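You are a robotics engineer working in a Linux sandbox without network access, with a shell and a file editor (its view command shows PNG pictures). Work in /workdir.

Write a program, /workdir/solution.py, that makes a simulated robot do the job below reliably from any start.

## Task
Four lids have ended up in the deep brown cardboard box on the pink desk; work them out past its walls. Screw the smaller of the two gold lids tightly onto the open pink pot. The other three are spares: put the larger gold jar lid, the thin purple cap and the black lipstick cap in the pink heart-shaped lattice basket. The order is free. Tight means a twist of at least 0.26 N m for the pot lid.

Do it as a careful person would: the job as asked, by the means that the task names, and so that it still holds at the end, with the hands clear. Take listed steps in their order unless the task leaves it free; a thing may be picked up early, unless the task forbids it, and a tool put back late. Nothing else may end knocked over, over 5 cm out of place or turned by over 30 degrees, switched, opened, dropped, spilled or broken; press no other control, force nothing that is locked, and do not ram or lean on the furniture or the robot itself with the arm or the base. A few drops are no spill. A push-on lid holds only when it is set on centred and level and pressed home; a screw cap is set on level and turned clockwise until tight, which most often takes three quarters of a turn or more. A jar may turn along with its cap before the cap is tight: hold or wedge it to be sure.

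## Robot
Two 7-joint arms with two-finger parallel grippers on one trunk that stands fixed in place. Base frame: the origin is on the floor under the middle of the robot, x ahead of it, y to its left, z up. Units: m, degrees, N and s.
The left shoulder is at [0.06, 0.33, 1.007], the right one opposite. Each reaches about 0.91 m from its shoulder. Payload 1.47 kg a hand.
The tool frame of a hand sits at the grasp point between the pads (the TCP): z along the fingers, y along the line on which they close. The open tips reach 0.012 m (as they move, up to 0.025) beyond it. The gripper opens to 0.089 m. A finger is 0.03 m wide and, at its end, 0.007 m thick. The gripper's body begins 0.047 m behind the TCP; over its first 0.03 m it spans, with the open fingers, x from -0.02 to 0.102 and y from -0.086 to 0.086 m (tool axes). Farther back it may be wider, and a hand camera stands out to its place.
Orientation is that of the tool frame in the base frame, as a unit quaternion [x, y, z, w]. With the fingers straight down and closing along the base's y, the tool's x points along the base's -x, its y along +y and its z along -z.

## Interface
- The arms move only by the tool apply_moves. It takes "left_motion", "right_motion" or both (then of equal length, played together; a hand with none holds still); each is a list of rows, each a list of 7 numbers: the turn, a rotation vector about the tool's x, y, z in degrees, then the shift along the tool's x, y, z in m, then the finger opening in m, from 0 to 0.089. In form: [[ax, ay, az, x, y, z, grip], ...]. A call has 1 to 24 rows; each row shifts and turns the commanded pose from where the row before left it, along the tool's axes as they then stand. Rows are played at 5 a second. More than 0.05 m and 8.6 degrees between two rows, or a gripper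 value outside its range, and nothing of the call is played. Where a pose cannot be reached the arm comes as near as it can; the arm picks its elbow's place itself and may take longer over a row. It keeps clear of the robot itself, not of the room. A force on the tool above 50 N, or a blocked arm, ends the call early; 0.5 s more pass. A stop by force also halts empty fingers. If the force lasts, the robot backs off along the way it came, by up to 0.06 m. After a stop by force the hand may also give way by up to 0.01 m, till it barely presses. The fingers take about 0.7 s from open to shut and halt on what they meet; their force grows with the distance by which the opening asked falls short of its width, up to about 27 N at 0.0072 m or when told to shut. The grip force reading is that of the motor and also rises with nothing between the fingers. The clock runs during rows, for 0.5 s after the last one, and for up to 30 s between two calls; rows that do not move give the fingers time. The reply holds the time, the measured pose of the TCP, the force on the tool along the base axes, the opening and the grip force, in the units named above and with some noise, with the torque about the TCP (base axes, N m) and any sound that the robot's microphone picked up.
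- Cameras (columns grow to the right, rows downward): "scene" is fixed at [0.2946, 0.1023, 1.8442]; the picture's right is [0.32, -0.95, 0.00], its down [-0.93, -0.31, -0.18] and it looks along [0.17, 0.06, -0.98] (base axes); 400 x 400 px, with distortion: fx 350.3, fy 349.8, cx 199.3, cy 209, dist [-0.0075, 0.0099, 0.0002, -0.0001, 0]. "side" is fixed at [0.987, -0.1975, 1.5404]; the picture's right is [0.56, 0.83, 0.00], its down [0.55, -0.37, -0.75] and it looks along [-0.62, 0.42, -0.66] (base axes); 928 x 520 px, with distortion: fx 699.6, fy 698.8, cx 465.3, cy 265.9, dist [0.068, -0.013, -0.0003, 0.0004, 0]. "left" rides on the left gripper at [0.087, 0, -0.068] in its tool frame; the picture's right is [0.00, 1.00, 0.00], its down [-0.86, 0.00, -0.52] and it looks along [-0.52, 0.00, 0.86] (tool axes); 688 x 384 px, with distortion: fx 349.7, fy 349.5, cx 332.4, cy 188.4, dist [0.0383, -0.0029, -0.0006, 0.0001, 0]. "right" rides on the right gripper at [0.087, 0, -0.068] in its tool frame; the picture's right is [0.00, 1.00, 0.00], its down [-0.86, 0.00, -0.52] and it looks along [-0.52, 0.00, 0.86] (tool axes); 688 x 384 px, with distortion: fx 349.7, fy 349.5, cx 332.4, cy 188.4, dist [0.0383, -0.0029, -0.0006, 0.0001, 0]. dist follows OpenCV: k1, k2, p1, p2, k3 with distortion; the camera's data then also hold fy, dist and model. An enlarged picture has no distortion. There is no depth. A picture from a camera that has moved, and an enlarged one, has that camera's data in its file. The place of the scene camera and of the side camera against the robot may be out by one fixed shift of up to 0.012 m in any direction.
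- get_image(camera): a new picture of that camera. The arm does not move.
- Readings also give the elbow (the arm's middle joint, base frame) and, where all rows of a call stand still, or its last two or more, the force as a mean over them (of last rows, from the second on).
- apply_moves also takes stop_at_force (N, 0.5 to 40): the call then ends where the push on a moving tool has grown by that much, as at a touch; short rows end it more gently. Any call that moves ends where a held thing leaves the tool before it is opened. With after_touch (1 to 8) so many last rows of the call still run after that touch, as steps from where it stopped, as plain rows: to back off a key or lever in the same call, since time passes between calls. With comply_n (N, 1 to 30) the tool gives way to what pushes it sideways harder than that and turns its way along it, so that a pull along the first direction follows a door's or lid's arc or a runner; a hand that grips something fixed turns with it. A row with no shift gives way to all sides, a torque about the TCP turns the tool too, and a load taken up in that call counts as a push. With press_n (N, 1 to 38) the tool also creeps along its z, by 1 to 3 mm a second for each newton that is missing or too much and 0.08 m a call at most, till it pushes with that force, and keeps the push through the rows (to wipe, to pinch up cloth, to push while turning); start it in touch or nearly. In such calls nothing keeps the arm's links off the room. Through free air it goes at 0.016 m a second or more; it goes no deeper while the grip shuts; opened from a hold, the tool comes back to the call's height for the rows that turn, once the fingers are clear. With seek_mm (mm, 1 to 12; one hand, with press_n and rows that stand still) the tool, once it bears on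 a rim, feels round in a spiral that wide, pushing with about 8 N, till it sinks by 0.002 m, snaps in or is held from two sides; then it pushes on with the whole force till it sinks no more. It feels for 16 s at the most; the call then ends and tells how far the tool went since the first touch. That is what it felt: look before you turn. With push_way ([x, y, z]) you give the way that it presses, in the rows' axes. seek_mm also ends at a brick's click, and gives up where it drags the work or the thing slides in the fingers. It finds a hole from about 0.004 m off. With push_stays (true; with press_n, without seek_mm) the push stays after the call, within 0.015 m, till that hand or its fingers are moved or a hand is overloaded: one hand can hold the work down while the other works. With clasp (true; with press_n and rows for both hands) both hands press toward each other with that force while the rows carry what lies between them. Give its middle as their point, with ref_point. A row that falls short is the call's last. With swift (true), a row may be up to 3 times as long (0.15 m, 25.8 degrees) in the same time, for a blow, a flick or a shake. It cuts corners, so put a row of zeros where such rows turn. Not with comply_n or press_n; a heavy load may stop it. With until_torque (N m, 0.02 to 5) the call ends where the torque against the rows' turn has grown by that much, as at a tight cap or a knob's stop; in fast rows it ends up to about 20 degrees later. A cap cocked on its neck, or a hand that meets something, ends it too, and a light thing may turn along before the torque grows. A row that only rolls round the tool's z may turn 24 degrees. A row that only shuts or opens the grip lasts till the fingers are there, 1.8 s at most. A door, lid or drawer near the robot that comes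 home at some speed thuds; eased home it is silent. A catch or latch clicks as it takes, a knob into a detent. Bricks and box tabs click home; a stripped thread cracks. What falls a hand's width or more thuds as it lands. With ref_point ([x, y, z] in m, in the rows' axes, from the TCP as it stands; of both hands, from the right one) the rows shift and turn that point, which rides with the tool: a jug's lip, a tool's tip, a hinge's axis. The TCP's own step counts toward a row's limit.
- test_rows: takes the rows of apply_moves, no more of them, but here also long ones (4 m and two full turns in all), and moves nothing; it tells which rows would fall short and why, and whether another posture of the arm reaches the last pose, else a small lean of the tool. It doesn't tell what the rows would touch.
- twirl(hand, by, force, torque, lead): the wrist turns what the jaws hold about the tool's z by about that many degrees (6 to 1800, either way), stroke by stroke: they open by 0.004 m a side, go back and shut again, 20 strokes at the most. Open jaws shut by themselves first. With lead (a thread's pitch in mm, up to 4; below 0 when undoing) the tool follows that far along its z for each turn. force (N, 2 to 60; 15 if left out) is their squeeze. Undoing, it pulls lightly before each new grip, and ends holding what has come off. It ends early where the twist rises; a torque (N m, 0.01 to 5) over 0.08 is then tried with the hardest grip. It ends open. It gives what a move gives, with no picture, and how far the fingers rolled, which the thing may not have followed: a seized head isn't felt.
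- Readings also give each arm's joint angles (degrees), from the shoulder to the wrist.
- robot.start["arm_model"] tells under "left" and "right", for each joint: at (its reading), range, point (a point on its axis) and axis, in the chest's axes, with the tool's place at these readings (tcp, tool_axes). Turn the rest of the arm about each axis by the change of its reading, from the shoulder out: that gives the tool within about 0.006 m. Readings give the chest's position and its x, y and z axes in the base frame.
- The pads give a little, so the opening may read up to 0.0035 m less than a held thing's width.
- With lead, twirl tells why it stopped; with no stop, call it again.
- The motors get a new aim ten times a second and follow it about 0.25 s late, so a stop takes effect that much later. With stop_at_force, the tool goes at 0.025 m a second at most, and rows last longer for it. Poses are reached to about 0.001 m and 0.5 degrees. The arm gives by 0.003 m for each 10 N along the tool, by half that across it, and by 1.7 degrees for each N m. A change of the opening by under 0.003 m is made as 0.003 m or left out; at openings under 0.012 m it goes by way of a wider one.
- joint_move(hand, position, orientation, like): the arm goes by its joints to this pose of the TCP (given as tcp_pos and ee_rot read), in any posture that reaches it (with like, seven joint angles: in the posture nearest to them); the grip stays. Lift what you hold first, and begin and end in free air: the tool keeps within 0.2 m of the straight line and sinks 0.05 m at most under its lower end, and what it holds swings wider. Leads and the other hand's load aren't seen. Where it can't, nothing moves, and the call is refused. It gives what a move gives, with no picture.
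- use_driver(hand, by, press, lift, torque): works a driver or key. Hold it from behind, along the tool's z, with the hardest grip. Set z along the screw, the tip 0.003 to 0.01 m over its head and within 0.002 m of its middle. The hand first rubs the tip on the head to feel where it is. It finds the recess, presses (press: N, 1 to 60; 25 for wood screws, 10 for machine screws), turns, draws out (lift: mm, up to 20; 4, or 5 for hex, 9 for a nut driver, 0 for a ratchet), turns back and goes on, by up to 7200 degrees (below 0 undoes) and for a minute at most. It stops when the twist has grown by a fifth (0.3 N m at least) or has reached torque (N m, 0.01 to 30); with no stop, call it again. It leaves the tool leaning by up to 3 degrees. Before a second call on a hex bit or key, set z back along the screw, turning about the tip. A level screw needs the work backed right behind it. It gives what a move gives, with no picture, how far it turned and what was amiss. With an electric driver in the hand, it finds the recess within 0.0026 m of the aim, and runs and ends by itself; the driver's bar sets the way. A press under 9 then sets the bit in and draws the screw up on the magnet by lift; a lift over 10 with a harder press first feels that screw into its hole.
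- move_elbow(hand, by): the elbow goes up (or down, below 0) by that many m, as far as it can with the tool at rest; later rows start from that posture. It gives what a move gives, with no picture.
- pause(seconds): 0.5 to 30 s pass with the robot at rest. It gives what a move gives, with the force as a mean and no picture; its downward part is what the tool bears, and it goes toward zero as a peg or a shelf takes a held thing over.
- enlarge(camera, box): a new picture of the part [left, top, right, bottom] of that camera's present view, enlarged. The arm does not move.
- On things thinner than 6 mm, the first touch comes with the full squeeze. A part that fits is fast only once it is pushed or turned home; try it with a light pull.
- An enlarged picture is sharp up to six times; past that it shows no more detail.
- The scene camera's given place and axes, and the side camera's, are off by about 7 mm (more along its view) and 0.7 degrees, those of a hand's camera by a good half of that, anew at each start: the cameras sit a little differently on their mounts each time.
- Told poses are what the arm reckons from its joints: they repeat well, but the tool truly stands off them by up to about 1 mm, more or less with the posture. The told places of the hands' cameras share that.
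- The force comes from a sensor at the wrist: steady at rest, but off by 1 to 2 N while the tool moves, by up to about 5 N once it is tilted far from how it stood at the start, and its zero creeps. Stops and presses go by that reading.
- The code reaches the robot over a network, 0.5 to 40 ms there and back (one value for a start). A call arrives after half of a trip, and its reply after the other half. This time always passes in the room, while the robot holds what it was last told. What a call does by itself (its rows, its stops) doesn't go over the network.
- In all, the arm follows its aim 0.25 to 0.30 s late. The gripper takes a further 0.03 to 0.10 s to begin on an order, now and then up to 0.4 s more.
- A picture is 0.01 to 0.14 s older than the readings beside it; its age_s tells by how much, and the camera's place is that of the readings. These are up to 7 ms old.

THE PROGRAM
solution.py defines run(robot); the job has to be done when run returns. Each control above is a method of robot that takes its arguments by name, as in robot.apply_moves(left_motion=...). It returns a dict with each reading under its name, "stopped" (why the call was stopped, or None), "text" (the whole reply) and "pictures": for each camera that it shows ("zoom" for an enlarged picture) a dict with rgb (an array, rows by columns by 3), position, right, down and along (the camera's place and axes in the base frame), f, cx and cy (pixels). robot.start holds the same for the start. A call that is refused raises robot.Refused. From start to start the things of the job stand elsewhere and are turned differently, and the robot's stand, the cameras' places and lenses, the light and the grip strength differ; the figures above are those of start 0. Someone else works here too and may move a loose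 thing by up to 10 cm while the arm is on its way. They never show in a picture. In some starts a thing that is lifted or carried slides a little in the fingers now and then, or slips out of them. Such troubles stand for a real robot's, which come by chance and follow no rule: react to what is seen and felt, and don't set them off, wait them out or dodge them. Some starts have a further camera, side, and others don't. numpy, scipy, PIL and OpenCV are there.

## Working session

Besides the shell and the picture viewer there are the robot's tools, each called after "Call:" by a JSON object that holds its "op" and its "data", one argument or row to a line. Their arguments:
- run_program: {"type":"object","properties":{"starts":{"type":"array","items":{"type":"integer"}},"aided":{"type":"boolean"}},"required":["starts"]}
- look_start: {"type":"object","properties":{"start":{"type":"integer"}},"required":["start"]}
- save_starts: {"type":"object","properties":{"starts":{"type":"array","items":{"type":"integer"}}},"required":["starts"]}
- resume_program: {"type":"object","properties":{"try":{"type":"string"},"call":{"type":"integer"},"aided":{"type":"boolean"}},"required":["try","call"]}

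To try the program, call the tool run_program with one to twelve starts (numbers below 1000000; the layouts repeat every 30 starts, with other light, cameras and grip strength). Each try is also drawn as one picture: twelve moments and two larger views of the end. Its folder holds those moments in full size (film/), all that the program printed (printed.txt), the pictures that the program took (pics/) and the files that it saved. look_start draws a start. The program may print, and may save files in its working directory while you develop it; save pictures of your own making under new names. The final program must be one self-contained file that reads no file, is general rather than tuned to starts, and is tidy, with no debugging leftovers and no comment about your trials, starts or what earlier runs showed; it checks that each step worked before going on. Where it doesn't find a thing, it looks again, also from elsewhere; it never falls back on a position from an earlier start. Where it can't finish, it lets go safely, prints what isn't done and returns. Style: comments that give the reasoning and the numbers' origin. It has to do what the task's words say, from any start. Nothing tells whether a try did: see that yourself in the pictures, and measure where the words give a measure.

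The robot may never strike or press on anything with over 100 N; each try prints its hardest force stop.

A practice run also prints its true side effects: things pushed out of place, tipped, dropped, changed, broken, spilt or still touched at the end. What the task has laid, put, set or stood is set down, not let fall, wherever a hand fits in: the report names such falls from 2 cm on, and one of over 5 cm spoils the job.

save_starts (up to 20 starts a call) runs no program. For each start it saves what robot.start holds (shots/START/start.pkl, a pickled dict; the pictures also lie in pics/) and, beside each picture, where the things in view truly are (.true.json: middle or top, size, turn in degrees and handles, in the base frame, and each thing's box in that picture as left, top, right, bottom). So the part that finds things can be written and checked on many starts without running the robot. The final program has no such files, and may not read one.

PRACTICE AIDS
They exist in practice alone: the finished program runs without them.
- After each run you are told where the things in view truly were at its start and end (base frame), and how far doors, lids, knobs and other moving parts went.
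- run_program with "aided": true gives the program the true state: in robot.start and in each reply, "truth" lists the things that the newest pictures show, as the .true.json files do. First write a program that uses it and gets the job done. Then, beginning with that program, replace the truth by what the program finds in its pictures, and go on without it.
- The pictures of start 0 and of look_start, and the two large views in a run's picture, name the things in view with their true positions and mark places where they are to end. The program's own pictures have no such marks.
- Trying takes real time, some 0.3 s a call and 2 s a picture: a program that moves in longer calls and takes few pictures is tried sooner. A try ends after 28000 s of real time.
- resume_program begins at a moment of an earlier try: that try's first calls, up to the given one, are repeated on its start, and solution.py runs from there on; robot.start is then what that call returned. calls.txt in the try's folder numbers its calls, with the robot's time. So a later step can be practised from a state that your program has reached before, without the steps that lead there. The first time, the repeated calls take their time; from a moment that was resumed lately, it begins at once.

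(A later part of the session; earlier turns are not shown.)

```bash
cd /workdir; cat dev/src/60_job.py
```

```text
# ---------------------------------------------------------------------------- the job

TRIES = 6
ENOUGH_ROOM = 0.006
GRIP_HEIGHT = 0.0145  # of the TCP over the pot lid's middle: the pads cover its side and stay off the pot
POT_WEIGHT = 0.8    # N: half of what the pot weighs, and four times the reading's noise at rest
TIGHT = 0.26
TWIST_AIM = 0.38    # N m: well over what is asked, since the reading is off by a few hundredths


class Job:
    def __init__(self, robot):
        self.desk = Desk(robot)
        self.turned = 0.0  # degrees by which the lid has been screwed on

    def go(self, arm, pos, rot, then=None):
        onward = [] if then is None else [(then, rot)]
        if not arm.travel(pos, rot, self.desk.clear_height, onward):
            arm.failed.append((pos if then is None else then, rot))
            raise Setback(f"the {arm.name} arm cannot take up the planned pose")

    def hover(self, arm, thing, planner):
        """Stop above the planned pose for a last look; plan anew as long as something turns out to have moved."""
        desk = self.desk
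        for _ in range(4):
            plan, before = planner(), thing.centre
            if plan.room < -0.002:
                raise Setback(f"the hand has no room at the {thing.name}")
            height = desk.clear_height if thing is desk.basket else max(desk.level + 0.14, plan.pos[2] + 0.06)
            self.go(arm, arm.above(plan.pos, plan.rot, height), plan.rot, then=plan.pos)
            if desk.see(arm.look(), thing, before, 0.12) and np.linalg.norm(thing.centre - before) < 0.006:
                plan.pos = plan.pos + at_height(thing.centre - before, 0)
                return plan
            desk.locate(arm, thing)
        raise Setback(f"the {thing.name} is not where it was seen")

    def feel_down(self, arm, pos, rot, depth):
        """Lower the hand gently to `depth` under a pose. Gives the height over the pose at which it touched."""
        touched = arm.glide(pos + 0.012 * Z, rot, stop_at_force=TOUCH)
        if touched or arm.glide(pos - depth * Z, rot, step=0.002, stop_at_force=TOUCH):
            return arm.pos[2] - pos[2]
        return None

    def slide(self, arm, lid, leans):
        """Draw a lid away from the walls with the shut fingertips on its top."""
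        desk = self.desk
        plan = self.hover(arm, lid, lambda: plan_slide(arm, lid, desk.known(lid), leans))
        pos, way = plan.pos, plan.way
        arm.set_grip(0.0)
        height = self.feel_down(arm, pos, plan.rot, 0.006)
        if height is None or height > 0.008:
            arm.failed.append((pos, plan.rot))
            raise Setback(f"the fingertips did not come down on the {lid.name}")
        desk.correct_level(height)
        press = {"press_n": 6, "push_way": (-plan.rot[2]).tolist()}
        arm.play(arm.still(3), **press)
        arm.glide(arm.pos + way, step=0.005, **press)
        lid.centre = lid.centre + SLIDE_SHARE * way
        self.withdraw(arm)

    def withdraw(self, arm):
        if arm.pos[2] < self.desk.level + 0.13:
            arm.glide(at_height(arm.pos, self.desk.level + 0.14))
        if arm.hold is None and arm.grip < FULL_OPENING:
            arm.set_grip(FULL_OPENING)

    def pick(self, arm, thing, leans):
        desk = self.desk
        plan = plan_grasp(arm, thing, desk.known(thing), leans)
        for _ in range(3):
            if plan.room > ENOUGH_ROOM or not thing.flat:
                break
            self.slide(arm, thing, leans)
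            desk.locate(arm, thing)
            plan = plan_grasp(arm, thing, desk.known(thing), leans)
        plan = self.hover(arm, thing, lambda: plan_grasp(arm, thing, desk.known(thing), leans))
        pos = plan.pos
        arm.set_grip(opening_for(thing))
        if thing.flat or thing.lying:
            # Touching the floor shows that both fingers are beside the thing. They grow as they shut.
            rise = FLOOR_GAP + (linkage(2 * thing.radius)[1] - linkage(arm.grip)[1]) * -plan.rot[2, 2]
            height = self.feel_down(arm, pos - rise * Z, plan.rot, 0.006)
            blocked = height is None or height > 0.006
            if not blocked:
                desk.correct_level(height)
                arm.glide(pos + height * Z, plan.rot)
        else:
            blocked = self.feel_down(arm, pos, plan.rot, 0) is not None
        if blocked:
            arm.failed.append((pos, plan.rot))
            thing.axes = None
            raise Setback(f"the fingers did not get down beside the {thing.name}")
        self.take(arm, thing)
        self.withdraw(arm)

    def take(self, arm, thing):
        arm.set_grip(0.0)
        axes, thing.axes = thing.axes, None
        if not arm.grips(thing):
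            arm.set_grip(opening_for(thing))
            raise Setback(f"the fingers missed the {thing.name}")
        offset = (thing.centre - arm.pos) @ arm.rot * [1, 0, 1]  # the pads centre it between them
        arm.hold = Hold(thing, offset, arm.rot.T @ axes, (arm.pos, arm.rot))

    def let_go(self, arm):
        hold = arm.hold
        arm.set_grip(release_opening(hold.thing))
        hold.thing.axes = arm.rot @ hold.axes
        if hold.thing.flat:
            hold.thing.axes = np.eye(3)
        self.withdraw(arm)

    def stow(self, thing):
        """Done once a picture shows the thing in the basket."""
        desk, basket = self.desk, self.desk.basket
        if basket.centre is None:
            desk.locate(desk.arms[0], basket)
        arm = desk.nearest(basket.centre)
        desk.locate(arm, thing)
        if basket.inset(thing.centre) > 0:
            return
        self.pick(arm, thing, (LID_TILT - 2, LID_TILT, LID_TILT + 8) if thing.flat else (-30, 0, 35))
        # It may stop a little early, having slid down in the fingers; much earlier, something is in the way.
        for allowed in (0.018, 0.018, 0.04):
            plan = self.hover(arm, basket, lambda: plan_stowing(arm, basket, desk.known(basket)))
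            arm.glide(at_height(plan.pos, desk.level + 0.21), plan.rot)
            self.feel_down(arm, plan.pos, plan.rot, 0.015)
            if arm.pos[2] < plan.pos[2] + allowed:
                break
            arm.failed.append((plan.pos, plan.rot))
        else:
            raise Setback(f"the {thing.name} did not go down into the basket")
        self.let_go(arm)
        # Let go between the walls, it can only be in the basket, even if the lattice hides it.
        if desk.revisit(arm, thing) and basket.inset(thing.centre) < 0:
            raise Setback(f"the {thing.name} is not in the basket")

    def seat_lid(self, arm):
        """Set the held lid over the neck. It has 2 mm of play there; further off, one side of it stops on the
        rim, and the wrist's torque tells which side and so which way it has to go."""
        desk, pot, lid = self.desk, self.desk.pot, self.desk.pot_lid
        plan = self.hover(arm, pot, lambda: plan_stroke(arm, lid, at_height(pot.centre, pot.top + GRIP_HEIGHT), desk.known(pot)))
        pos = at_height(pot.centre, pot.top - SEAT_DEPTH + lid.length / 2) - plan.rot @ arm.hold.offset
        arm.glide(pos + 0.022 * Z, plan.rot)
        free_force, free_torque = arm.read("wrist_force"), arm.read("wrist_torque")
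        for _ in range(8):
            if not arm.glide(pos - 0.006 * Z, plan.rot, step=0.003, stop_at_force=TOUCH):
                raise Setback("the lid did not meet the pot")
            arm.play(arm.still(4), press_n=4)
            low = arm.pos
            contact = np.cross(arm.read("wrist_force") - free_force, arm.read("wrist_torque") - free_torque)
            if low[2] > pos[2] + SEAT_DEPTH / 2:
                # A lid that has slid down in the fingers stops early too, but it lifts the pot with it.
                arm.glide(low + 0.007 * Z, plan.rot)
                if arm.read("wrist_force")[2] > free_force[2] - POT_WEIGHT:
                    pos = pos + 0.002 * heading(bearing(contact))
                    arm.glide(at_height(pos, arm.pos[2]), plan.rot)
                    continue
                arm.glide(low, plan.rot)
            arm.set_grip(release_opening(lid))
            lid.centre, lid.axes = at_height(lid.centre, pot.top), np.eye(3)
            pot.centre, desk.lid_on_pot, self.turned = at_height(lid.centre, pot.centre[2]), True, 0.0
            return
        raise Setback("the lid did not drop over the neck")

    def grip_lid(self, arm, plan):
        """Take hold of the lid on the standing pot."""
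        lid = self.desk.pot_lid
        arm.set_grip(opening_for(lid))
        if self.feel_down(arm, plan.pos, plan.rot, 0) is not None:
            raise Setback("the fingers did not get down beside the pot lid")
        self.take(arm, lid)

    def run_down(self, arm):
        """One long stroke on the desk. Pressed down with 8 N the pot stays put against the thread's drag of
        0.04 N m; the stroke ends before the lid is snug, at about 240 degrees."""
        desk, pot, lid = self.desk, self.desk.pot, self.desk.pot_lid

        def planner():
            return plan_stroke(arm, lid, at_height(lid.centre, pot.top + GRIP_HEIGHT), desk.known(pot, lid))

        plan = planner() if arm.grip < FULL_OPENING else self.hover(arm, lid, planner)
        self.grip_lid(arm, plan)
        start = arm.read("joint angles")[6]
        arm.play(arm.still(2) + [[0, 0, 10, 0, 0, 0, 0]] * min(max(plan.way // 10, 2), 20) + arm.still(1), press_n=8, until_torque=0.15)
        self.turned += max(abs(arm.read("joint angles")[6] - start), 1)
        self.let_go(arm)

    def tighten(self):
        """The desk cannot hold the pot against the last twist, so the other hand does."""
        desk, pot, lid = self.desk, self.desk.pot, self.desk.pot_lid
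        # The holder's elbow goes low and wide, so by choice it is the arm on the side without the basket.
        turner = desk.nearest(desk.basket.centre)
        if turner.stretch(pot.centre + 0.12 * Z, FINGERS_DOWN) > 0:
            turner = desk.other(turner)
        holder = desk.other(turner)
        holder.park()
        plan = self.hover(turner, lid, lambda: plan_tightening(turner, holder, pot, at_height(lid.centre, pot.top + GRIP_HEIGHT), desk.known(pot, lid)))
        lifted, holding = plan.way
        out = -holding.rot[:, 2]
        free = turner.read("wrist_force")[2]
        self.grip_lid(turner, plan)
        holder.set_grip(opening_for(pot))
        self.go(holder, holding.pos + 0.15 * out, holding.rot, then=holding.pos + 0.12 * out)
        holder.raise_elbow()
        turner.glide(plan.pos + 0.015 * Z, plan.rot)
        if turner.read("wrist_force")[2] > free - POT_WEIGHT:
            self.turned = 0.0
            raise Setback("the thread has not taken")
        turner.glide(lifted.pos, lifted.rot)
        try:
            holder.glide(holding.pos + 0.04 * out, holding.rot)
            if holder.glide(holding.pos, holding.rot, stop_at_force=TOUCH + 1):
                raise Setback("the holding hand did not get round the pot")
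            holder.set_grip(0.0)
            if not holder.grips(pot):
                raise Setback("the holding hand missed the pot")
            twist = self.twist(turner, lifted)
            turner.hold.origin = (plan.pos, plan.rot @ lifted.rot.T @ turner.rot)
        finally:
            holder.set_grip(opening_for(pot))
            holder.glide(holding.pos + 0.12 * out, holding.rot)
        self.put_back(turner)
        holder.park()
        if twist < TIGHT + 0.04:
            raise Setback(f"the twist only reached {twist:.2f} N m")

    def twist(self, arm, start):
        """Turn the lid stroke by stroke until it is snug, then in small steps. Gives the twist reached."""
        hold, axis, twist = arm.hold, -start.rot[:, 2], 0.0
        for _ in range(10):
            arm.set_grip(release_opening(hold.thing))
            arm.glide(start.pos, start.rot)
            rest = arm.read("wrist_torque") @ axis
            arm.set_grip(0.0)
            arm.hold = hold
            if twist < 0.15:
                arm.play([[0, 0, 4, 0, 0, 0, 0]] * int(TWIST_RANGE / 4), until_torque=0.15)
            while spin_between(start.rot, arm.rot) < TWIST_RANGE - 2 and twist < TWIST_AIM:
                arm.play([[0, 0, 3, 0, 0, 0, 0]] + arm.still(2))
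                twist = arm.read("wrist_torque") @ axis - rest
            self.turned += spin_between(start.rot, arm.rot)
            if twist > TWIST_AIM:
                break
        return twist

    def close_pot(self):
        desk = self.desk
        arm = desk.other(desk.nearest(desk.basket.centre))
        desk.locate(arm, desk.pot_lid)
        if not desk.lid_on_pot:
            self.pick(arm, desk.pot_lid, (0, 0, 0))
            if desk.pot.axes is None:
                desk.locate(arm, desk.pot)
            self.seat_lid(arm)
        if not self.turned:
            self.run_down(arm)
        self.tighten()

    def put_back(self, arm):
        pos, rot = arm.hold.origin
        if apart(arm.pos, pos) < 0.06:
            arm.glide(at_height(pos, max(arm.pos[2], pos[2] + 0.015)), rot)
        else:
            self.go(arm, at_height(pos, self.desk.level + 0.14), rot)
        self.feel_down(arm, pos, rot, 0.01)
        self.let_go(arm)

    def make_safe(self):
        """Set down what is held, if possible where it was taken from, and lift the hands."""
        troubles = (Setback, self.desk.robot.Refused)
        for arm in self.desk.arms:
            with contextlib.suppress(*troubles):
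                if arm.hold:
                    self.put_back(arm)
            with contextlib.suppress(*troubles):
                if arm.hold:
                    arm.glide(at_height(arm.pos, self.desk.level), stop_at_force=TOUCH)
                    self.let_go(arm)
            with contextlib.suppress(*troubles):
                self.withdraw(arm)

    def attempt(self, what, step):
        for _ in range(TRIES):
            try:
                step()
                return True
            except (Setback, self.desk.robot.Refused) as trouble:
                print(f"{what}: {trouble}")
                self.make_safe()
                if isinstance(trouble, Impasse):
                    break
        print(f"NOT DONE: {what}")
        return False


def run(robot):
    job = Job(robot)
    desk = job.desk
    if job.attempt("survey the desk", desk.survey):
        for thing in (desk.jar_lid, *desk.caps):
            job.attempt(f"put the {thing.name} in the basket", functools.partial(job.stow, thing))
        job.attempt("screw the lid onto the pot", job.close_pot)
    for arm in desk.arms:
        arm.park()
```

```bash
cd /workdir; cat dev/src/40_arm.py dev/src/50_desk.py
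```

```text
# ---------------------------------------------------------------------------- one arm

MAX_ROWS = 24
TOUCH = 3.0  # N: just over the 1 to 2 N by which the force reading is off while the tool moves
# The hand camera in the tool frame: its place, and its right, down and viewing axes as columns.
CAMERA_PLACE = np.array([0.087, 0.0, -0.068])
CAMERA_AXES = np.array([[0.0, -0.856, -0.517], [1.0, 0.0, 0.0], [0.0, -0.517, 0.856]])


class Setback(Exception):
    """A step did not work out. The hands are made safe, and it is tried again from a new look."""


class Impasse(Setback):
    """Trying again would not help."""


@dataclass
class Hold:
    """A thing in the fingers, with its centre and its axes in the tool frame."""

    thing: Cylinder
    offset: np.ndarray
    axes: np.ndarray
    origin: tuple = None  # the tool pose at which it was taken

    def shape(self):
        return self.offset + self.thing.surface() @ self.axes.T


def blend(start, goal, spin, step, step_degrees):
    """Poses along a straight line. The tool's z swings over directly, which keeps the wrist within reach,
    while the hand spins round it by `spin`, which may be the long way."""
    (pos_a, rot_a), (pos_b, rot_b) = start, goal
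    swing = swing_between(rot_a, rot_b)
    angle = np.hypot(spin, np.degrees(np.linalg.norm(swing)))
    count = int(max(np.linalg.norm(pos_b - pos_a) / step, angle / step_degrees)) + 1
    return [(pos_a + s * (pos_b - pos_a), Rotation.from_rotvec(s * swing).as_matrix() @ rot_a @ turn(Z, s * spin))
            for s in np.arange(1, count + 1) / count]


class Arm:
    def __init__(self, robot, readings, name):
        self.robot, self.readings, self.name = robot, readings, name
        model = robot.start["arm_model"][name]
        joints, along = np.array(model["point"]), np.array(model["tool_axes"][2])
        self.shoulder = joints[0] + robot.start["chest position"]
        self.span = np.linalg.norm(joints[3] - joints[0]) + np.linalg.norm(joints[5] - joints[3])
        self.wrist_back = (model["tcp"] - joints[5]) @ along
        self.wrist_aside = np.linalg.norm(np.cross(model["tcp"] - joints[5], along))
        self.roll_sign = np.sign(model["axis"][6] @ along)
        self.grip = FULL_OPENING
        self.hold = None
        self.mount, self.cast = np.zeros(6), None  # its camera's errors of place and of colour
        self.failed = []  # tool poses that proved blocked or out of reach

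    def read(self, what):
        return np.array(self.readings[f"{self.name}_{what}"])

    @property
    def pos(self):
        return self.read("tcp_pos")

    @property
    def rot(self):
        return Rotation.from_quat(self.read("ee_rot")).as_matrix()

    def stretch(self, pos, rot):
        """By how much a tool pose takes the arm nearer than 2 cm to its full length."""
        along = rot[..., 2]
        wrist = pos - self.wrist_back * along - self.shoulder
        needed = np.hypot(np.linalg.norm(np.cross(wrist, along), axis=-1) - self.wrist_aside, (wrist * along).sum(-1))
        return np.maximum(needed - self.span + 0.02, 0)

    def above(self, pos, rot, height):
        """The place at this height over a tool pose, drawn in toward the shoulder if it is out of reach."""
        high = at_height(pos, max(height, pos[2]))
        return high - 1.2 * self.stretch(high, rot) * heading(bearing(high - self.shoulder))

    def strain(self, pos, rot):
        """What speaks against a tool pose: a stretched arm, a last joint near its end, a like pose that has failed."""
        strain = self.stretch(pos, rot) + 0.00002 * np.maximum(np.abs(self.roll(pos, rot)) - 110, 0)
        for old_pos, old_rot in self.failed:
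            strain = strain + 0.01 * (apart(pos, old_pos) < 0.02) * np.maximum(1 - angle_between(rot, old_rot) / 30, 0)
        return strain

    def rows(self, poses):
        rows = []
        for (pos_a, rot_a), (pos_b, rot_b) in zip([(self.pos, self.rot)] + poses, poses):
            spin = Rotation.from_matrix(rot_a.T @ rot_b).as_rotvec(degrees=True)
            rows.append([*spin.tolist(), *(rot_a.T @ (pos_b - pos_a)).tolist(), float(self.grip)])
        return rows

    def still(self, count):
        return [[0.0] * 6 + [float(self.grip)]] * count

    def play(self, rows, **options):
        """Tells whether a stop that was asked for ended the rows; any other stop is a setback."""
        for first in range(0, len(rows), MAX_ROWS):
            self.readings.update(self.robot.apply_moves(**{self.name + "_motion": rows[first:first + MAX_ROWS]}, **options))
            self.check_hold()
            if "asked" in (self.readings["stopped"] or ""):
                return True
            if self.readings["stopped"]:
                raise Setback(self.readings["stopped"])
        return False

    def grips(self, thing):
        """The pads give by up to 3.5 mm."""
        return -0.005 < self.read("gripper_width") - 2 * thing.radius < 0.003

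    def check_hold(self):
        if self.hold:
            thing = self.hold.thing
            thing.centre = self.pos + self.rot @ self.hold.offset
            if not self.grips(thing):
                self.hold = None
                raise Setback(f"the {thing.name} slipped out of the fingers")

        self.grip, self.hold = opening, None
        self.play(self.still(3))

    def glide(self, pos, rot=None, step=0.03, **options):
        """A short straight move."""
        rot = self.rot if rot is None else rot
        poses = blend((self.pos, self.rot), (pos, rot), spin_between(self.rot, rot), step, 8.0)
        return self.play(self.rows(poses) + self.still(2), **options)

    def roll(self, pos, rot):
        """About what the last joint reads at a pose: 0 with the camera on the hand's far side."""
        return self.roll_sign * wrap(bearing(pos - self.shoulder) - bearing(rot[..., 1]) - 90)

    def legs(self, stops):
        """(start, goal, spin) for each stop. Past 150 degrees either way the arm spares its last joint by
        swinging the elbow: inward at the upper end, outward and into the room at the lower one. So each
        turn goes the way round that keeps the joint between -155 and 205 degrees."""
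        start, joint = (self.pos, self.rot), self.read("joint angles")[6]
        legs, roll = [], joint + wrap(self.roll(*start) - joint)
        for goal in stops:
            spin, new_roll = spin_between(start[1], goal[1]), 25 + wrap(self.roll(*goal) - 25)
            sweep = wrap(bearing(goal[0] - self.shoulder) - bearing(start[0] - self.shoulder))
            if abs(spin) > 1:
                spin += 360 * round((self.roll_sign * (new_roll - roll) - sweep - spin) / 360)
            legs.append((start, goal, spin))
            start, roll = goal, roll + self.roll_sign * (sweep + spin)
        return legs

    def raise_elbow(self):
        self.readings.update(self.robot.move_elbow(hand=self.name, by=0.15))

    def travel(self, pos, rot, height, then=()):
        """Go up to `height`, over and down to a pose, if the arm can also go on from there to the poses `then`.
        Tells whether it could."""
        elbow = self.read("elbow") - self.shoulder
        outward = elbow @ heading(bearing(self.pos - self.shoulder) + 90) * np.sign(self.shoulder[1])
        if outward > 0.1 or elbow[2] < 0.05:  # turns of the hand let the elbow drift
            self.raise_elbow()
        stops = [(self.above(self.pos, self.rot, height), self.rot)] if self.pos[2] < height - 0.003 else []
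        stops += [(self.above(pos, rot, height), rot)] * bool(pos[2] < height - 0.003) + [(pos, rot)]
        legs = self.legs(stops + list(then))
        trial = self.rows([pose for leg in legs for pose in blend(*leg, 1.0, 60.0)])
        if self.robot.test_rows(**{self.name + "_motion": trial}).get(self.name + " hand would fall short"):
            return False
        self.play(self.rows([pose for leg in legs[:len(stops)] for pose in blend(*leg, 0.04, 8.0)]) + self.still(1))
        return np.linalg.norm(self.pos - pos) < 0.006

    def park(self):
        """High in front of its own shoulder, where it is out of the other arm's way and off the desk."""
        place = self.shoulder + [0.28, 0.0, 0.19]
        if np.linalg.norm(self.pos - place) > 0.01:
            self.travel(place, hand_rotation(180), self.shoulder[2])

    def look(self):
        """A picture without the parts that the fingers and what they hold cover."""
        picture = Picture(self.robot.get_image(camera=self.name)["pictures"][self.name], self.cast).correct(self.mount)
        finger = finger_shape(round(float(self.read("gripper_width")), 3))
        for shape in [finger, finger * [1, -1, 1]] + ([self.hold.shape()] if self.hold else []):
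            picture.hide(self.pos + shape @ self.rot.T)
        return picture

    def view(self, target, distance, height, side=0.0, slant=0.0):
        """A picture with the target in its middle, or None if that is out of reach. The camera rides on the
        hand's far side, which leans the wrist toward the robot; for a far target it leans further."""
        out = bearing(target - self.shoulder)
        for back in (0, 10, 20, 30, 40):
            axes = turn(heading(out - 90), back) @ turn(Z, out + side) @ turn(Y, slant) @ np.c_[-Y, -X, -Z]
            rot = Rotation.from_matrix(axes @ CAMERA_AXES.T).as_matrix()
            pos = target - distance * axes[:, 2] - rot @ CAMERA_PLACE
            pos[2] = max(pos[2], height - 0.02)
            if self.strain(pos, rot) < 0.015 and self.travel(pos, rot, height):
                return self.look()
        return None
# ---------------------------------------------------------------------------- what is on the desk

SEEN = 0.5         # true outlines score 0.55 to 0.95, chance ones up to 0.45
STILL_THERE = 0.3  # enough for a thing at the very place where it was seen before
SEAT_DEPTH = 0.007  # the lid drops this far over the pot's neck before the threads meet
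BASKET_SEEN = 0.3  # its true edges score 0.35 to 0.55, chance ones up to 0.25


class Desk:
    """Where things are, kept up to date from the hands' cameras."""

    def __init__(self, robot):
        self.robot, self.readings = robot, dict(robot.start)
        self.arms = [Arm(robot, self.readings, name) for name in ("left", "right")]
        self.box, self.basket = Box(), Basket()
        self.pot = Cylinder("pot", "white", 0.060, 0.044, coloured_width=0.047)
        self.pot_lid = Cylinder("pot lid", "gold", 0.061, 0.014)
        self.jar_lid = Cylinder("jar lid", "gold", 0.082, 0.014)
        self.caps = [Cylinder("lipstick cap", "black", 0.022, 0.042), Cylinder("purple cap", "purple", 0.016, 0.059)]
        self.things = [self.box, self.basket, self.pot, self.pot_lid, self.jar_lid, *self.caps]
        self.level = None  # z of the desk top
        self.lid_on_pot = False
        self.untouched = None  # the scene camera's picture from before anything was moved

    @property
    def clear_height(self):
        """A TCP height from which fingers and load pass over all that stands on the desk."""
        return self.level + 0.23

    def other(self, arm):
        return self.arms[arm is self.arms[0]]

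    def nearest(self, point):
        return min(self.arms, key=lambda arm: apart(arm.shoulder, point))

    def known(self, *but):
        return [thing for thing in self.things if thing.axes is not None and thing not in but]

    def correct_level(self, change):
        self.level += change
        for thing in self.known():
            thing.centre = thing.centre + change * Z

    def bare(self, points, reach):
        """The share of plain desk, pink or shining, round each point at the start."""
        pixels = self.untouched.pixels(points[:, None] + level_grid(np.zeros(3), reach, reach / 3))
        return ((self.untouched.sample("pink", pixels) < 0.1) | (self.untouched.sample("green", pixels) > 200)).mean(1)

    def places(self, thing, middle, reach):
        """Points round `middle` on whatever would bear the thing there."""
        points = level_grid(at_height(middle, self.level), reach, 0.004)
        if thing in self.caps:  # many things on a desk have a dark edge of a cap's size
            inside = np.any([base.inset(points) > 0 for base in self.known() if isinstance(base, Container)], axis=0)
            points = points[inside | (self.bare(points, 0.018) > 0.6)]
        on_pot = points + (self.pot.length - SEAT_DEPTH) * Z
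        for base in self.known(thing):
            if isinstance(base, Container):
                points[base.inset(points) > 0, 2] += base.FLOOR
            elif base.flat and base.radius > thing.radius and thing is not self.pot:
                points[apart(points, base.centre) < base.radius, 2] = base.top
        return np.vstack([points, on_pot]) if thing is self.pot_lid and self.lid_on_pot else points

    def see(self, picture, thing, middle, reach):
        """Look for a thing within `reach` of a point, and note its place if it shows."""
        if thing is self.basket:
            pose, score = spot_basket([picture], thing, at_height(middle, self.level), reach)
        elif thing is self.box:
            middles = level_grid(at_height(middle, self.level + thing.length / 2), reach, 0.015)
            pose, score = spot_box([picture], thing, middles, [0.008, 0.008, 0, 4, 0], 0.0002)
        else:
            pose, score = (None, 0.0) if thing.axes is None else spot_again([picture], thing)
            if STILL_THERE < score <= SEEN:  # partly hidden, so the older place is the better one
                return True
            if score <= SEEN:
                pose, score = spot_cylinder([picture], thing, self.places(thing, middle, reach))
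        seen = score > {self.basket: BASKET_SEEN, self.box: 0.4}.get(thing, SEEN)
        if seen:
            put(thing, pose)
            if thing is self.pot_lid and self.lid_on_pot:
                self.lid_on_pot = pose[2] > self.level + self.pot.length / 2
                if self.lid_on_pot:
                    self.pot.centre = at_height(pose, self.level + self.pot.length / 2)
        return seen

    def view(self, arm, target, distance=0.28, **angles):
        self.other(arm).park()
        return arm.view(at_height(target, self.level + 0.045), distance, self.clear_height, **angles)

    def survey(self):
        """Find the box, measure each hand camera's errors over it, and take a first look at everything."""
        pictures = [Picture(data) for data in self.robot.start["pictures"].values()]
        box_pose = self.find_box(pictures)
        put(self.box, box_pose)
        self.level = box_pose[2] - self.box.length / 2
        views = [picture for arm in self.arms for picture in self.calibrate(arm)]
        for arm in self.arms:
            arm.park()
        self.untouched = Picture(self.robot.get_image(camera="scene")["pictures"]["scene"])
        box_pose, _ = climb(functools.partial(outline_score, views, self.box), box_pose, [0.008, 0.008, 0.008, 4, 0])
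        put(self.box, box_pose)
        self.level = box_pose[2] - self.box.length / 2
        for thing in self.things[2:]:
            any(self.see(picture, thing, self.box.centre, 0.5) for picture in views)

    def find_box(self, pictures):
        """Anywhere in front of the robot, at any usual table height; the arms may be hiding it at first."""
        middles = np.vstack([level_grid(np.array([0.6, 0, z]), 0.6, 0.025) for z in np.arange(0.66, 1.0, 0.04)])
        for _ in range(3):
            pose, score = spot_box(pictures, self.box, middles, [0.016, 0.016, 0.016, 8, 0], 0.004)
            if score > 0.28:
                return pose
            for arm in self.arms:
                arm.park()
            pictures = [Picture(self.robot.get_image(camera=name)["pictures"][name]) for name in self.robot.start["pictures"]]
        raise Setback("no camera shows the box")

    def calibrate(self, arm):
        """Views of one patch from many sides fix most of the mount's error, views of other patches the rest."""
        aside = 0.1 * np.sign(arm.shoulder[1]) * Y
        patch = self.box.centre + aside
        views = [self.view(arm, self.box.centre)]
        views += [self.view(arm, patch, 0.34, side=side, slant=slant)
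                  for side, slant in ((-70, -15), (-70, 25), (0, 0), (70, 25), (70, -15))]
        views = [picture for picture in views + [self.view(arm, patch + aside - 0.1 * X, 0.3)] if picture]
        if len(views) < 4:
            raise Setback(f"the {arm.name} camera cannot be brought over the desk")
        arm.cast = np.median([picture.cast for picture in views], axis=0)
        arm.mount, agreeing = mounting_error(views, at_height(patch, self.level))
        for picture in views:
            picture.cast = arm.cast
            picture.correct(arm.mount)
        return views

    def look_for(self, arm, thing, looks):
        """Try (arm, place, distance, side, slant) looks until the thing shows; note its neighbours' places too."""
        for looker, place, distance, side, slant in looks:
            picture = self.view(looker, place, distance, side=side, slant=slant)
            if picture is None or not self.see(picture, thing, place, 0.3):
                continue
            if distance > 0.3 or apart(thing.centre, place) > 0.05:  # far from the picture's middle: look again
                place, thing.axes = thing.centre, None
                picture = self.view(arm, place) or self.view(self.other(arm), place) or picture
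                if not self.see(picture, thing, place, 0.12):
                    continue
            for other in self.known(thing):
                if apart(other.centre, place) < 0.16 and not (other is self.pot and self.lid_on_pot):
                    self.see(picture, other, other.centre, 0.12)
            return True
        return False

    def revisit(self, arm, thing):
        """Look at a thing's last place from above; glare or a wall may hide it, so then from two other sides."""
        return self.look_for(arm, thing, [(arm, thing.centre, 0.28, side, slant) for side, slant in ((0, 0), (70, 20), (-70, 20))])

    def locate(self, arm, thing):
        """Look at a thing, and search the desk for it if it is gone."""
        if thing.centre is not None and self.revisit(arm, thing):
            return
        places = self.box.centre + [[0.1, 0.25, 0], [-0.1, 0.25, 0], [-0.1, 0, 0], [0.1, 0, 0], [0.1, -0.2, 0], [-0.1, -0.2, 0]]
        thing.axes = None
        if not self.look_for(arm, thing, [(self.nearest(place), place, 0.36, side, slant)
                                          for side, slant in ((0, 0), (60, 20)) for place in places]):
            raise Impasse(f"the {thing.name} is not to be seen on the desk")
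```

```bash
cd /workdir; cat dev/src/30_plan.py dev/src/25_find.py
```

```text
# ---------------------------------------------------------------------------- planning
# The hand comes down and goes up vertically and all obstacles stand on the desk, so a plan only
# needs checking at its lowest pose. Each merit counts in metres of room round the hand.

AMPLE = 0.012       # more room than this is no better: the pictures place things to about 2 mm
PAD_HALF = 0.016    # half a finger's width
FLOOR_GAP = 0.003   # left under the shut fingertips
LID_TILT = 32.0     # at this slant the jar lid is 7 mm narrower than the basket, and hangs down to its floor
SLIDE_SHARE = 0.72  # a lid under the fingertips goes this much of their way
POT_TILT = 28.0     # lets the holding hand reach the pot from the side and still stay above the desk
TWIST_RANGE = 40.0  # a snug lid is tight within about 20 degrees


@dataclass
class Plan:
    pos: np.ndarray
    rot: np.ndarray
    room: float
    way: object = None  # how the step goes on from there


def best_choice(merit, *ranges):
    """The values within their ranges that have the most merit: the best of a crowd breed the next crowd."""
    low, high = np.array(ranges, float).T
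    random = np.random.default_rng(0)
    choices = random.uniform(low, high, (1500, len(low)))
    for spread in (0.15, 0.1, 0.07, 0.05, 0.03, 0.02, 0.01):
        best = choices[np.argsort(-merit(*choices.T))[:20]]
        young = np.repeat(best, 10, axis=0) + random.normal(0, spread, (200, len(low))) * (high - low)
        choices = np.vstack([best, np.clip(young, low, high)])
    return choices[merit(*choices.T).argmax()]


def room(pos, rot, shape, obstacles):
    """For each tool pose, the smallest gap between the shape's points and the obstacles."""
    points = pos[..., None, :] + shape @ np.swapaxes(rot, -1, -2)
    gaps = np.full(points.shape[:-1], AMPLE)
    for obstacle in obstacles:
        low = points[..., 2] < obstacle.top + AMPLE
        gaps[low] = np.minimum(gaps[low], obstacle.gap(points[low]))
    return gaps.min(-1)


def opening_for(thing):
    """Little play round a lid, which lies near walls; more round a cap, which a brush would topple."""
    return min(2 * thing.radius + (0.024 if thing.radius < 0.02 else 0.013), FULL_OPENING)


def pad_point(rot, lean, opening, across):
    """From the TCP to a point on the fingertips' end, `across` toward the corner that the lean brings lowest."""
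    return rotate(rot, linkage(opening)[1] * Z - np.multiply.outer(across * np.clip(lean / 5, -1, 1), X))


def grasp_pose(thing, yaw, lean):
    """The fingers shut level, across the thing's axis."""
    if thing.lying:
        yaw = bearing(thing.axes[:, 2]) + 180 * np.round(yaw / 180)
    rot, width = hand_rotation(yaw, lean), 2 * thing.radius
    if not (thing.flat or thing.lying):  # by its top 15 mm, which keeps the hand high at the basket
        return at_height(thing.centre, thing.top - 0.008) - rot @ ((linkage(width)[1] - 0.007) * Z), rot
    # The pads' lowest corners go almost to the floor, and 3 mm past the line on which they meet the thing.
    bottom = 2 * thing.centre[2] - thing.top
    pos = thing.centre - pad_point(rot, lean, width, PAD_HALF - 0.0035)
    pos[..., 2] = bottom + FLOOR_GAP - pad_point(rot, lean, width, PAD_HALF)[..., 2]
    return pos, rot


def grasp_merit(arm, thing, obstacles, leans, yaw, lean, shift=0.0):
    """`leans` holds the least, the best and the most lean with which the thing can be put down again."""
    pos, rot = grasp_pose(thing, yaw, lean)
    gap = room(pos + shift, rot, hand_shape(opening_for(thing)), obstacles)
    return gap - 0.0003 * np.abs(lean - leans[1]) - arm.strain(pos + shift, rot)


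def plan_grasp(arm, thing, obstacles, leans):
    merit = functools.partial(grasp_merit, arm, thing, obstacles, leans)
    pos, rot = grasp_pose(thing, *best_choice(merit, (0, 360), leans[::2]))
    return Plan(pos, rot, room(pos, rot, hand_shape(opening_for(thing)), obstacles))


def plan_shift(arm, lid, obstacles, leans):
    """Where to slide a lid, past nothing else, so that the hand fits round it."""
    def merit(x, y, yaw, lean):
        shift = np.c_[x, y, 0 * x]
        on_way = np.min([room(lid.centre + share * shift, lid.axes, lid.surface(), obstacles) for share in (0.4, 0.7, 1)], axis=0)
        return (grasp_merit(arm, lid, obstacles, leans, yaw, lean, shift)
                - np.maximum(0.008 - on_way, 0) - 0.02 * np.hypot(x, y))

    return np.r_[best_choice(merit, (-0.06, 0.06), (-0.06, 0.06), (0, 360), leans[::2])[:2], 0]


def plan_slide(arm, lid, obstacles, leans):
    """How to set the shut fingertips on a lid so that they stay on it, and clear of the rest, all the way."""
    way = plan_shift(arm, lid, obstacles, leans) / SLIDE_SHARE

    def pose(x, y, yaw, lean):
        rot = hand_rotation(yaw, lean)
        return at_height(lid.centre, lid.top) + np.stack([x, y, 0 * x], -1) - pad_point(rot, lean, 0.0, PAD_HALF), rot

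    def gap(pos, rot):
        return np.min([room(pos + share * way, rot, hand_shape(0.0), obstacles) for share in (0, 0.5, 1)], axis=0)

    def merit(x, y, yaw, lean):
        pos, rot = pose(x, y, yaw, lean)
        slip = (1 - SLIDE_SHARE) * way
        off_middle = np.maximum(np.hypot(x, y), np.hypot(x + slip[0], y + slip[1]))
        return (gap(pos, rot) - 0.0002 * lean - 0.1 * off_middle - np.maximum(off_middle - lid.radius + 0.01, 0)
                - arm.strain(pos, rot) - arm.strain(pos + way, rot))

    pos, rot = pose(*best_choice(merit, (-0.025, 0.025), (-0.025, 0.025), (0, 360), (0, 35)))
    return Plan(pos, rot, gap(pos, rot), way)


def release_opening(thing):
    return min(2 * thing.radius + 0.007, FULL_OPENING)


def plan_stowing(arm, basket, others):
    """How to set the held thing down in the basket: as low as the hand fits in, and a cap upright."""
    hold = arm.hold
    # The camera stays on the robot's side, where it has been looking for anything in the way.
    square = bearing(basket.axes[:, 0])
    square -= 180 * np.round((square - bearing(basket.centre - arm.shoulder)) / 180)
    hand = hand_shape(release_opening(hold.thing))

    def pose(x, y, height, yaw, lean, roll):
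        rot = hand_rotation(square + yaw, lean, roll)
        pos = basket.centre + np.stack([x, y, 0 * x], -1) @ turn(Z, square).T - rot @ hold.offset
        pos[..., 2] = basket.centre[2] + basket.FLOOR + np.maximum(height, 0) - (rot[..., 2, :] @ hold.shape().T).min(-1)
        return pos, rot

    def gap(pos, rot):
        return room(pos, rot, np.vstack([hand, hold.shape()]), [basket] + others)

    def merit(x, y, height, yaw, lean, roll):
        pos, rot = pose(x, y, height, yaw, lean, roll)
        if hold.thing.flat:  # toward one end, which leaves the floor at the other for the caps
            fault = 0.3 * np.abs(y - 0.015)
        else:
            upright = np.abs(rot[:, 2] @ hold.axes[:, 2])
            fault = 0.0 if abs(hold.axes[2, 2]) < 0.7 else 0.0001 * np.degrees(np.arccos(np.minimum(upright, 1)))
        return np.minimum(gap(pos, rot), 0.003) - 0.1 * np.maximum(height, 0) - fault - arm.strain(pos, rot)

    pos, rot = pose(*best_choice(merit, (-0.03, 0.03), (-0.06, 0.06), (-0.03, 0.04), (-15, 15), (-20, 15), (-12, 12)))
    return Plan(pos, rot, gap(pos, rot))


def plan_stroke(arm, lid, pos, obstacles):
    """The longest clockwise turn of the upright hand at `pos` that its last joint allows and that takes no
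    knuckle near the box. Gives the plan for its start and its length in degrees."""
    step = 10
    rots = hand_rotation(bearing(pos - arm.shoulder) - 180 - np.arange(-145, 146, step))
    gaps = room(pos, rots, hand_shape(opening_for(lid)), obstacles) - arm.stretch(pos, rots)
    runs, _ = ndimage.label(gaps >= min(0.005, gaps.max() - 0.001))
    free = np.flatnonzero(runs == np.bincount(runs)[1:].argmax() + 1)
    return Plan(pos, rots[free[0]], gaps[free[0]], step * (len(free) - 1))


def plan_tightening(turner, holder, pot, pos, obstacles):
    """The turner lifts the pot by its lid and leans away; the holder takes its body from the side, camera up.
    Gives the turner's orientation on the standing pot, its plan in the air and the holder's plan."""
    foot = pot.centre - pot.length / 2 * Z
    above_foot = pos[2] - foot[2]
    side = np.sign(holder.shoulder[1] - turner.shoulder[1])

    def poses(toward, camera, lift):
        tip_over = turn(heading(toward - 90), POT_TILT)
        axis, out = tip_over @ Z, rotate(tip_over, heading(toward))
        base = foot + np.multiply.outer(lift, Z)
        # The holder's pads reach from 4 mm under the foot to 9 mm under the lid, and 7 mm past the pot's axis.
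        return (base + above_foot * axis, tip_over @ hand_rotation(toward + camera),
                base + 0.012 * axis + 0.010 * out, np.stack([axis, np.cross(axis, out), -out], -1))

    def gaps(turn_pos, turn_rot, hold_pos, hold_rot):
        return (np.minimum(*[room(turn_pos, turn_rot @ turn(Z, twist), hand_shape(0.06), obstacles) for twist in (0, TWIST_RANGE)]),
                room(hold_pos, hold_rot, hand_shape(opening_for(pot)), obstacles))

    def merit(toward, camera, lift):
        turn_pos, turn_rot, hold_pos, hold_rot = poses(toward, camera, lift)
        on_desk = room(foot + above_foot * Z, hand_rotation(toward + camera), hand_shape(0.074), obstacles)
        on_desk = on_desk - turner.stretch(pos + 0.08 * Z, hand_rotation(toward + camera))
        # Pointing straight away from its shoulder keeps the holder's elbow up, if its wrist stays clear of the shoulder.
        cramp = np.maximum(0.33 - apart(hold_pos - holder.wrist_back * hold_rot[..., 2], holder.shoulder), 0)
        return (np.min([on_desk, *gaps(turn_pos, turn_rot, hold_pos, hold_rot)], axis=0) - 0.2 * lift - 0.3 * cramp
                - 0.0001 * np.abs(wrap(toward - bearing(holder.shoulder - foot)))
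                - turner.strain(turn_pos, turn_rot) - holder.strain(hold_pos, hold_rot))

    # All through the twist the turner's camera points away from the holder's to within 55 degrees.
    toward, camera, lift = best_choice(merit, sorted((85 * side, 135 * side)), (TWIST_RANGE - 55, 55), (0.025, 0.05))
    turn_pos, turn_rot, hold_pos, hold_rot = poses(toward, camera, lift)
    turn_gap, hold_gap = gaps(turn_pos, turn_rot, hold_pos, hold_rot)
    return Plan(pos, hand_rotation(toward + camera), min(turn_gap, hold_gap), (Plan(turn_pos, turn_rot, turn_gap), Plan(hold_pos, hold_rot, hold_gap)))
# ---------------------------------------------------------------------------- finding things
# A pose is a row of five numbers: x, y, z of the middle, then the yaw and the tilt of the axis in degrees.


def pose_axes(poses):
    return Rotation.from_euler("ZY", poses[..., 3:5], degrees=True).as_matrix()


def put(thing, pose):
    thing.centre, thing.axes = pose[:3].copy(), pose_axes(pose)


def outline_score(pictures, solid, poses, width, sharp=False, end_only=False):
    """For each pose, how much more the solid's colour shows just inside its outline than just outside:
    the mean round the outline and over the pictures, from -1 to 1. `width` is how far it looks, in m."""
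    axes = pose_axes(poses)
    corners = solid.corners
    following = np.roll(corners, -1, axis=0)
    outward = unit(np.cross(following - corners, Z))
    shares = (np.arange(48 // len(corners)) + 0.5)[:, None, None, None] / (48 // len(corners))
    total = 0.0
    for picture in pictures:
        eye = np.einsum("nj,njk->nk", picture.place - poses[:, :3], axes)
        # A side that faces the camera adds its far edge to the outline, any other side its near edge.
        facing = eye @ outward.T > (corners * outward).sum(1)
        way = np.where(eye[:, 2:] > 0, 1.0, -1.0)
        levels = np.repeat(np.where(facing & (not end_only), -way, way) * solid.length / 2, 2, axis=1)
        ring = np.stack([corners, following], 1).reshape(-1, 3) + levels[..., None] * Z
        start = picture.pixels(poses[:, None, :3] + np.einsum("njk,nmk->nmj", axes, ring))
        run = np.roll(start, -1, axis=1) - start
        length = np.linalg.norm(run, axis=-1)
        out = run[..., ::-1] * [-1, 1] * (way / np.maximum(length, 1e-9))[..., None]
        spots = start + shares * run
        wide = out * max(1.5, picture.size_of(max(width, 0.0025), poses[:, :3].mean(0)))
        contrast = np.tanh((picture.sample(solid.colour, spots + wide) - picture.sample(solid.colour, spots - wide)) / 0.35)
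        if sharp:
            contrast = contrast + np.sqrt(np.abs(picture.sample("green", spots + out) - picture.sample("green", spots - out)) / 40 + 0.05)
        shown = np.maximum((np.isfinite(contrast).mean(0) * length).sum(1), 0.7 * length.sum(1) + 1e-9)
        total += (np.nan_to_num(contrast).mean(0) * length).sum(1) / shown
    return total / len(pictures)


def climb(score, pose, steps, finest=0.0002):
    """Improve a pose by trying its neighbours, in ever smaller steps. Gives the pose and its score."""
    steps = np.array(steps, float)
    around = np.array(list(itertools.product(*[(0, -1, 1) if step else (0,) for step in steps])))
    while True:
        for _ in range(8):
            scores = score(pose + around * steps, steps[:3].max())
            pose = pose + around[scores.argmax()] * steps
            if scores.argmax() == 0:
                break
        if steps[:3].max() <= finest:
            return pose, scores.max()
        steps /= 2


def search(score, poses, steps, finest=0.0002, tries=3):
    """Score all the poses, and refine the best few that lie well apart."""
    if not len(poses):
        return []
    scores = np.concatenate([score(poses[k:k + 1000], max(steps[:3])) for k in range(0, len(poses), 1000)])
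    found = []
    while len(found) < tries and np.isfinite(scores.max()):
        pose = poses[scores.argmax()]
        found.append(climb(score, pose, steps, finest))
        scores[np.linalg.norm(poses[:, :3] - pose[:3], axis=1) < 3 * max(steps[:3])] = -np.inf
    return found


def coloured(pictures, kind, points, limit):
    """Which of the points show this colour in at least half of the pictures that show them at all."""
    unlike = np.array([picture.sample(kind, picture.pixels(points)) for picture in pictures])
    return (unlike < limit).sum(0) >= np.maximum(np.isfinite(unlike).sum(0) / 2, 1)


def turned(points, yaws, tilt=0.0):
    return np.vstack([np.c_[points, np.tile([yaw, tilt], (len(points), 1))] for yaw in yaws])


def thing_score(pictures, thing, poses, width, sharp=False):
    """A standing thing shows its whole outline and that of its top; the pot is told by its balm alone."""
    ends = [True] if thing.colour == "white" else [False] if abs(poses[0, 4]) > 60 else [False, True]
    return np.mean([outline_score(pictures, thing, poses, width, sharp, end_only) for end_only in ends], axis=0)


def best_of(found):
    return max(found, key=lambda hit: hit[1], default=(None, 0.0))


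def spot_cylinder(pictures, thing, places):
    """The best pose of a thing that stands or lies on one of these places, and its score."""
    score = functools.partial(thing_score, pictures, thing)
    limit = 0.6 if thing.colour == "gold" else 0.25
    standing = places[coloured(pictures, thing.colour, places + thing.length * Z, limit)]
    found = search(score, turned(standing + thing.length / 2 * Z, [0]), [0.003, 0.003, 0, 0, 0])
    if thing.length > 3 * thing.radius:
        lying = places[coloured(pictures, thing.colour, places + thing.radius * Z, limit)]
        found += search(score, turned(lying + thing.radius * Z, range(0, 180, 15), 90), [0.003, 0.003, 0, 6, 0])
    pose, best = best_of(found)
    return (sharpen(pictures, thing, pose) if found else None), best


def spot_again(pictures, thing):
    """The best pose of a thing right by its last one, and its score."""
    along = thing.axes[:, 2]
    last = np.r_[thing.centre, bearing(along), 90 * thing.lying]
    pose, score = climb(functools.partial(thing_score, pictures, thing), last, [0.002, 0.002, 0, 4 * thing.lying, 0])
    return sharpen(pictures, thing, pose), score * (apart(pose, last) < 0.006)


def sharpen(pictures, thing, pose):
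    """Colour is blurred in these cameras, so the last millimetres go by the edges of brightness too."""
    near = turned(level_grid(pose[:3], 0.003, 0.001), [pose[3]], pose[4])
    return search(functools.partial(thing_score, pictures, thing, sharp=True), near, [0.0005, 0.0005, 0, 0, 0], tries=1)[0][0]


def spot_box(pictures, box, middles, steps, finest):
    """The best pose of the box with its centre near one of these points, and its score."""
    middles = middles[coloured(pictures, "brown", middles, 0.2)]
    # It stands on the pink desk, so much of a ring round it is pink.
    ring = 0.2 * heading(np.arange(0, 360, 30)) - box.length / 2 * Z
    middles = middles[coloured(pictures, "pink", middles[:, None] + ring, 0.1).mean(1) > 0.3]
    return best_of(search(functools.partial(outline_score, pictures, box), turned(middles, range(0, 180, 15)), steps, finest))


def edge_score(pictures, basket, poses, width):
    """For each pose, how much more the brightness changes across the basket's edges than along them.
    Its pink is the desk's, so it is told by its long clean edges among the short ones of the lattice."""
    points, ways = basket.edges()
    axes = pose_axes(poses)
    total = 0.0
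    for picture in pictures:
        spots, ahead = (picture.pixels(poses[:, None, :3] + np.einsum("njk,mk->nmj", axes, p))
                        for p in (points, points + 0.001 * ways))
        along = unit(ahead - spots + 1e-9) * max(1.2, picture.size_of(width, poses[:, :3].mean(0)))
        change = [np.tanh(np.abs(picture.sample("light", spots + way) - picture.sample("light", spots - way)) / 0.3)
                  for way in (along[..., ::-1] * [-1, 1], along)]
        contrast = change[0] - change[1]
        total += np.nansum(contrast, axis=1) / np.maximum(np.isfinite(contrast).sum(1), 0.7 * len(points))
    return total / len(pictures)


def spot_basket(pictures, basket, middle, reach):
    """The best pose near `middle`, and its score: first by pink lattice all over its walls, then by its edges."""
    textures = []
    for picture in pictures:
        blur = picture.size_of(0.004, middle)
        light = colour_map(picture.rgb, picture.cast, "light")
        busy = np.minimum(np.abs(light - cv2.GaussianBlur(light, (0, 0), blur)) / 0.1, 1)
        pink = colour_map(cv2.GaussianBlur(picture.rgb, (0, 0), blur), picture.cast, "pink") < 0.1
        textures.append(np.where(picture.hidden, np.nan, cv2.GaussianBlur(busy * pink, (0, 0), 1.5 * blur)))

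    def texture(points):
        values = np.array([ndimage.map_coordinates(t, np.moveaxis(p.pixels(points)[..., ::-1], -1, 0), order=0, cval=np.nan)
                           for p, t in zip(pictures, textures)])
        return np.nansum(values, axis=0) / (np.isfinite(values).sum(0) + 0.5)

    def lattice_score(poses, _width):
        return texture(poses[:, None, :3] + np.einsum("njk,mk->nmj", pose_axes(poses), basket.lattice())).mean(1)

    places = level_grid(middle, reach, 0.015)
    places = places[texture(places + 0.05 * Z) > 0.05]
    found = []
    for pose, _ in search(lattice_score, turned(places, range(0, 180, 20)), [0.016, 0.016, 0, 10, 0], 0.004, tries=5):
        near = turned(level_grid(pose[:3], 0.018, 0.003), pose[3] + np.arange(-15, 16, 5))
        found += search(functools.partial(edge_score, pictures, basket), near, [0.002, 0.002, 0, 2, 0])
    return best_of(found)
```

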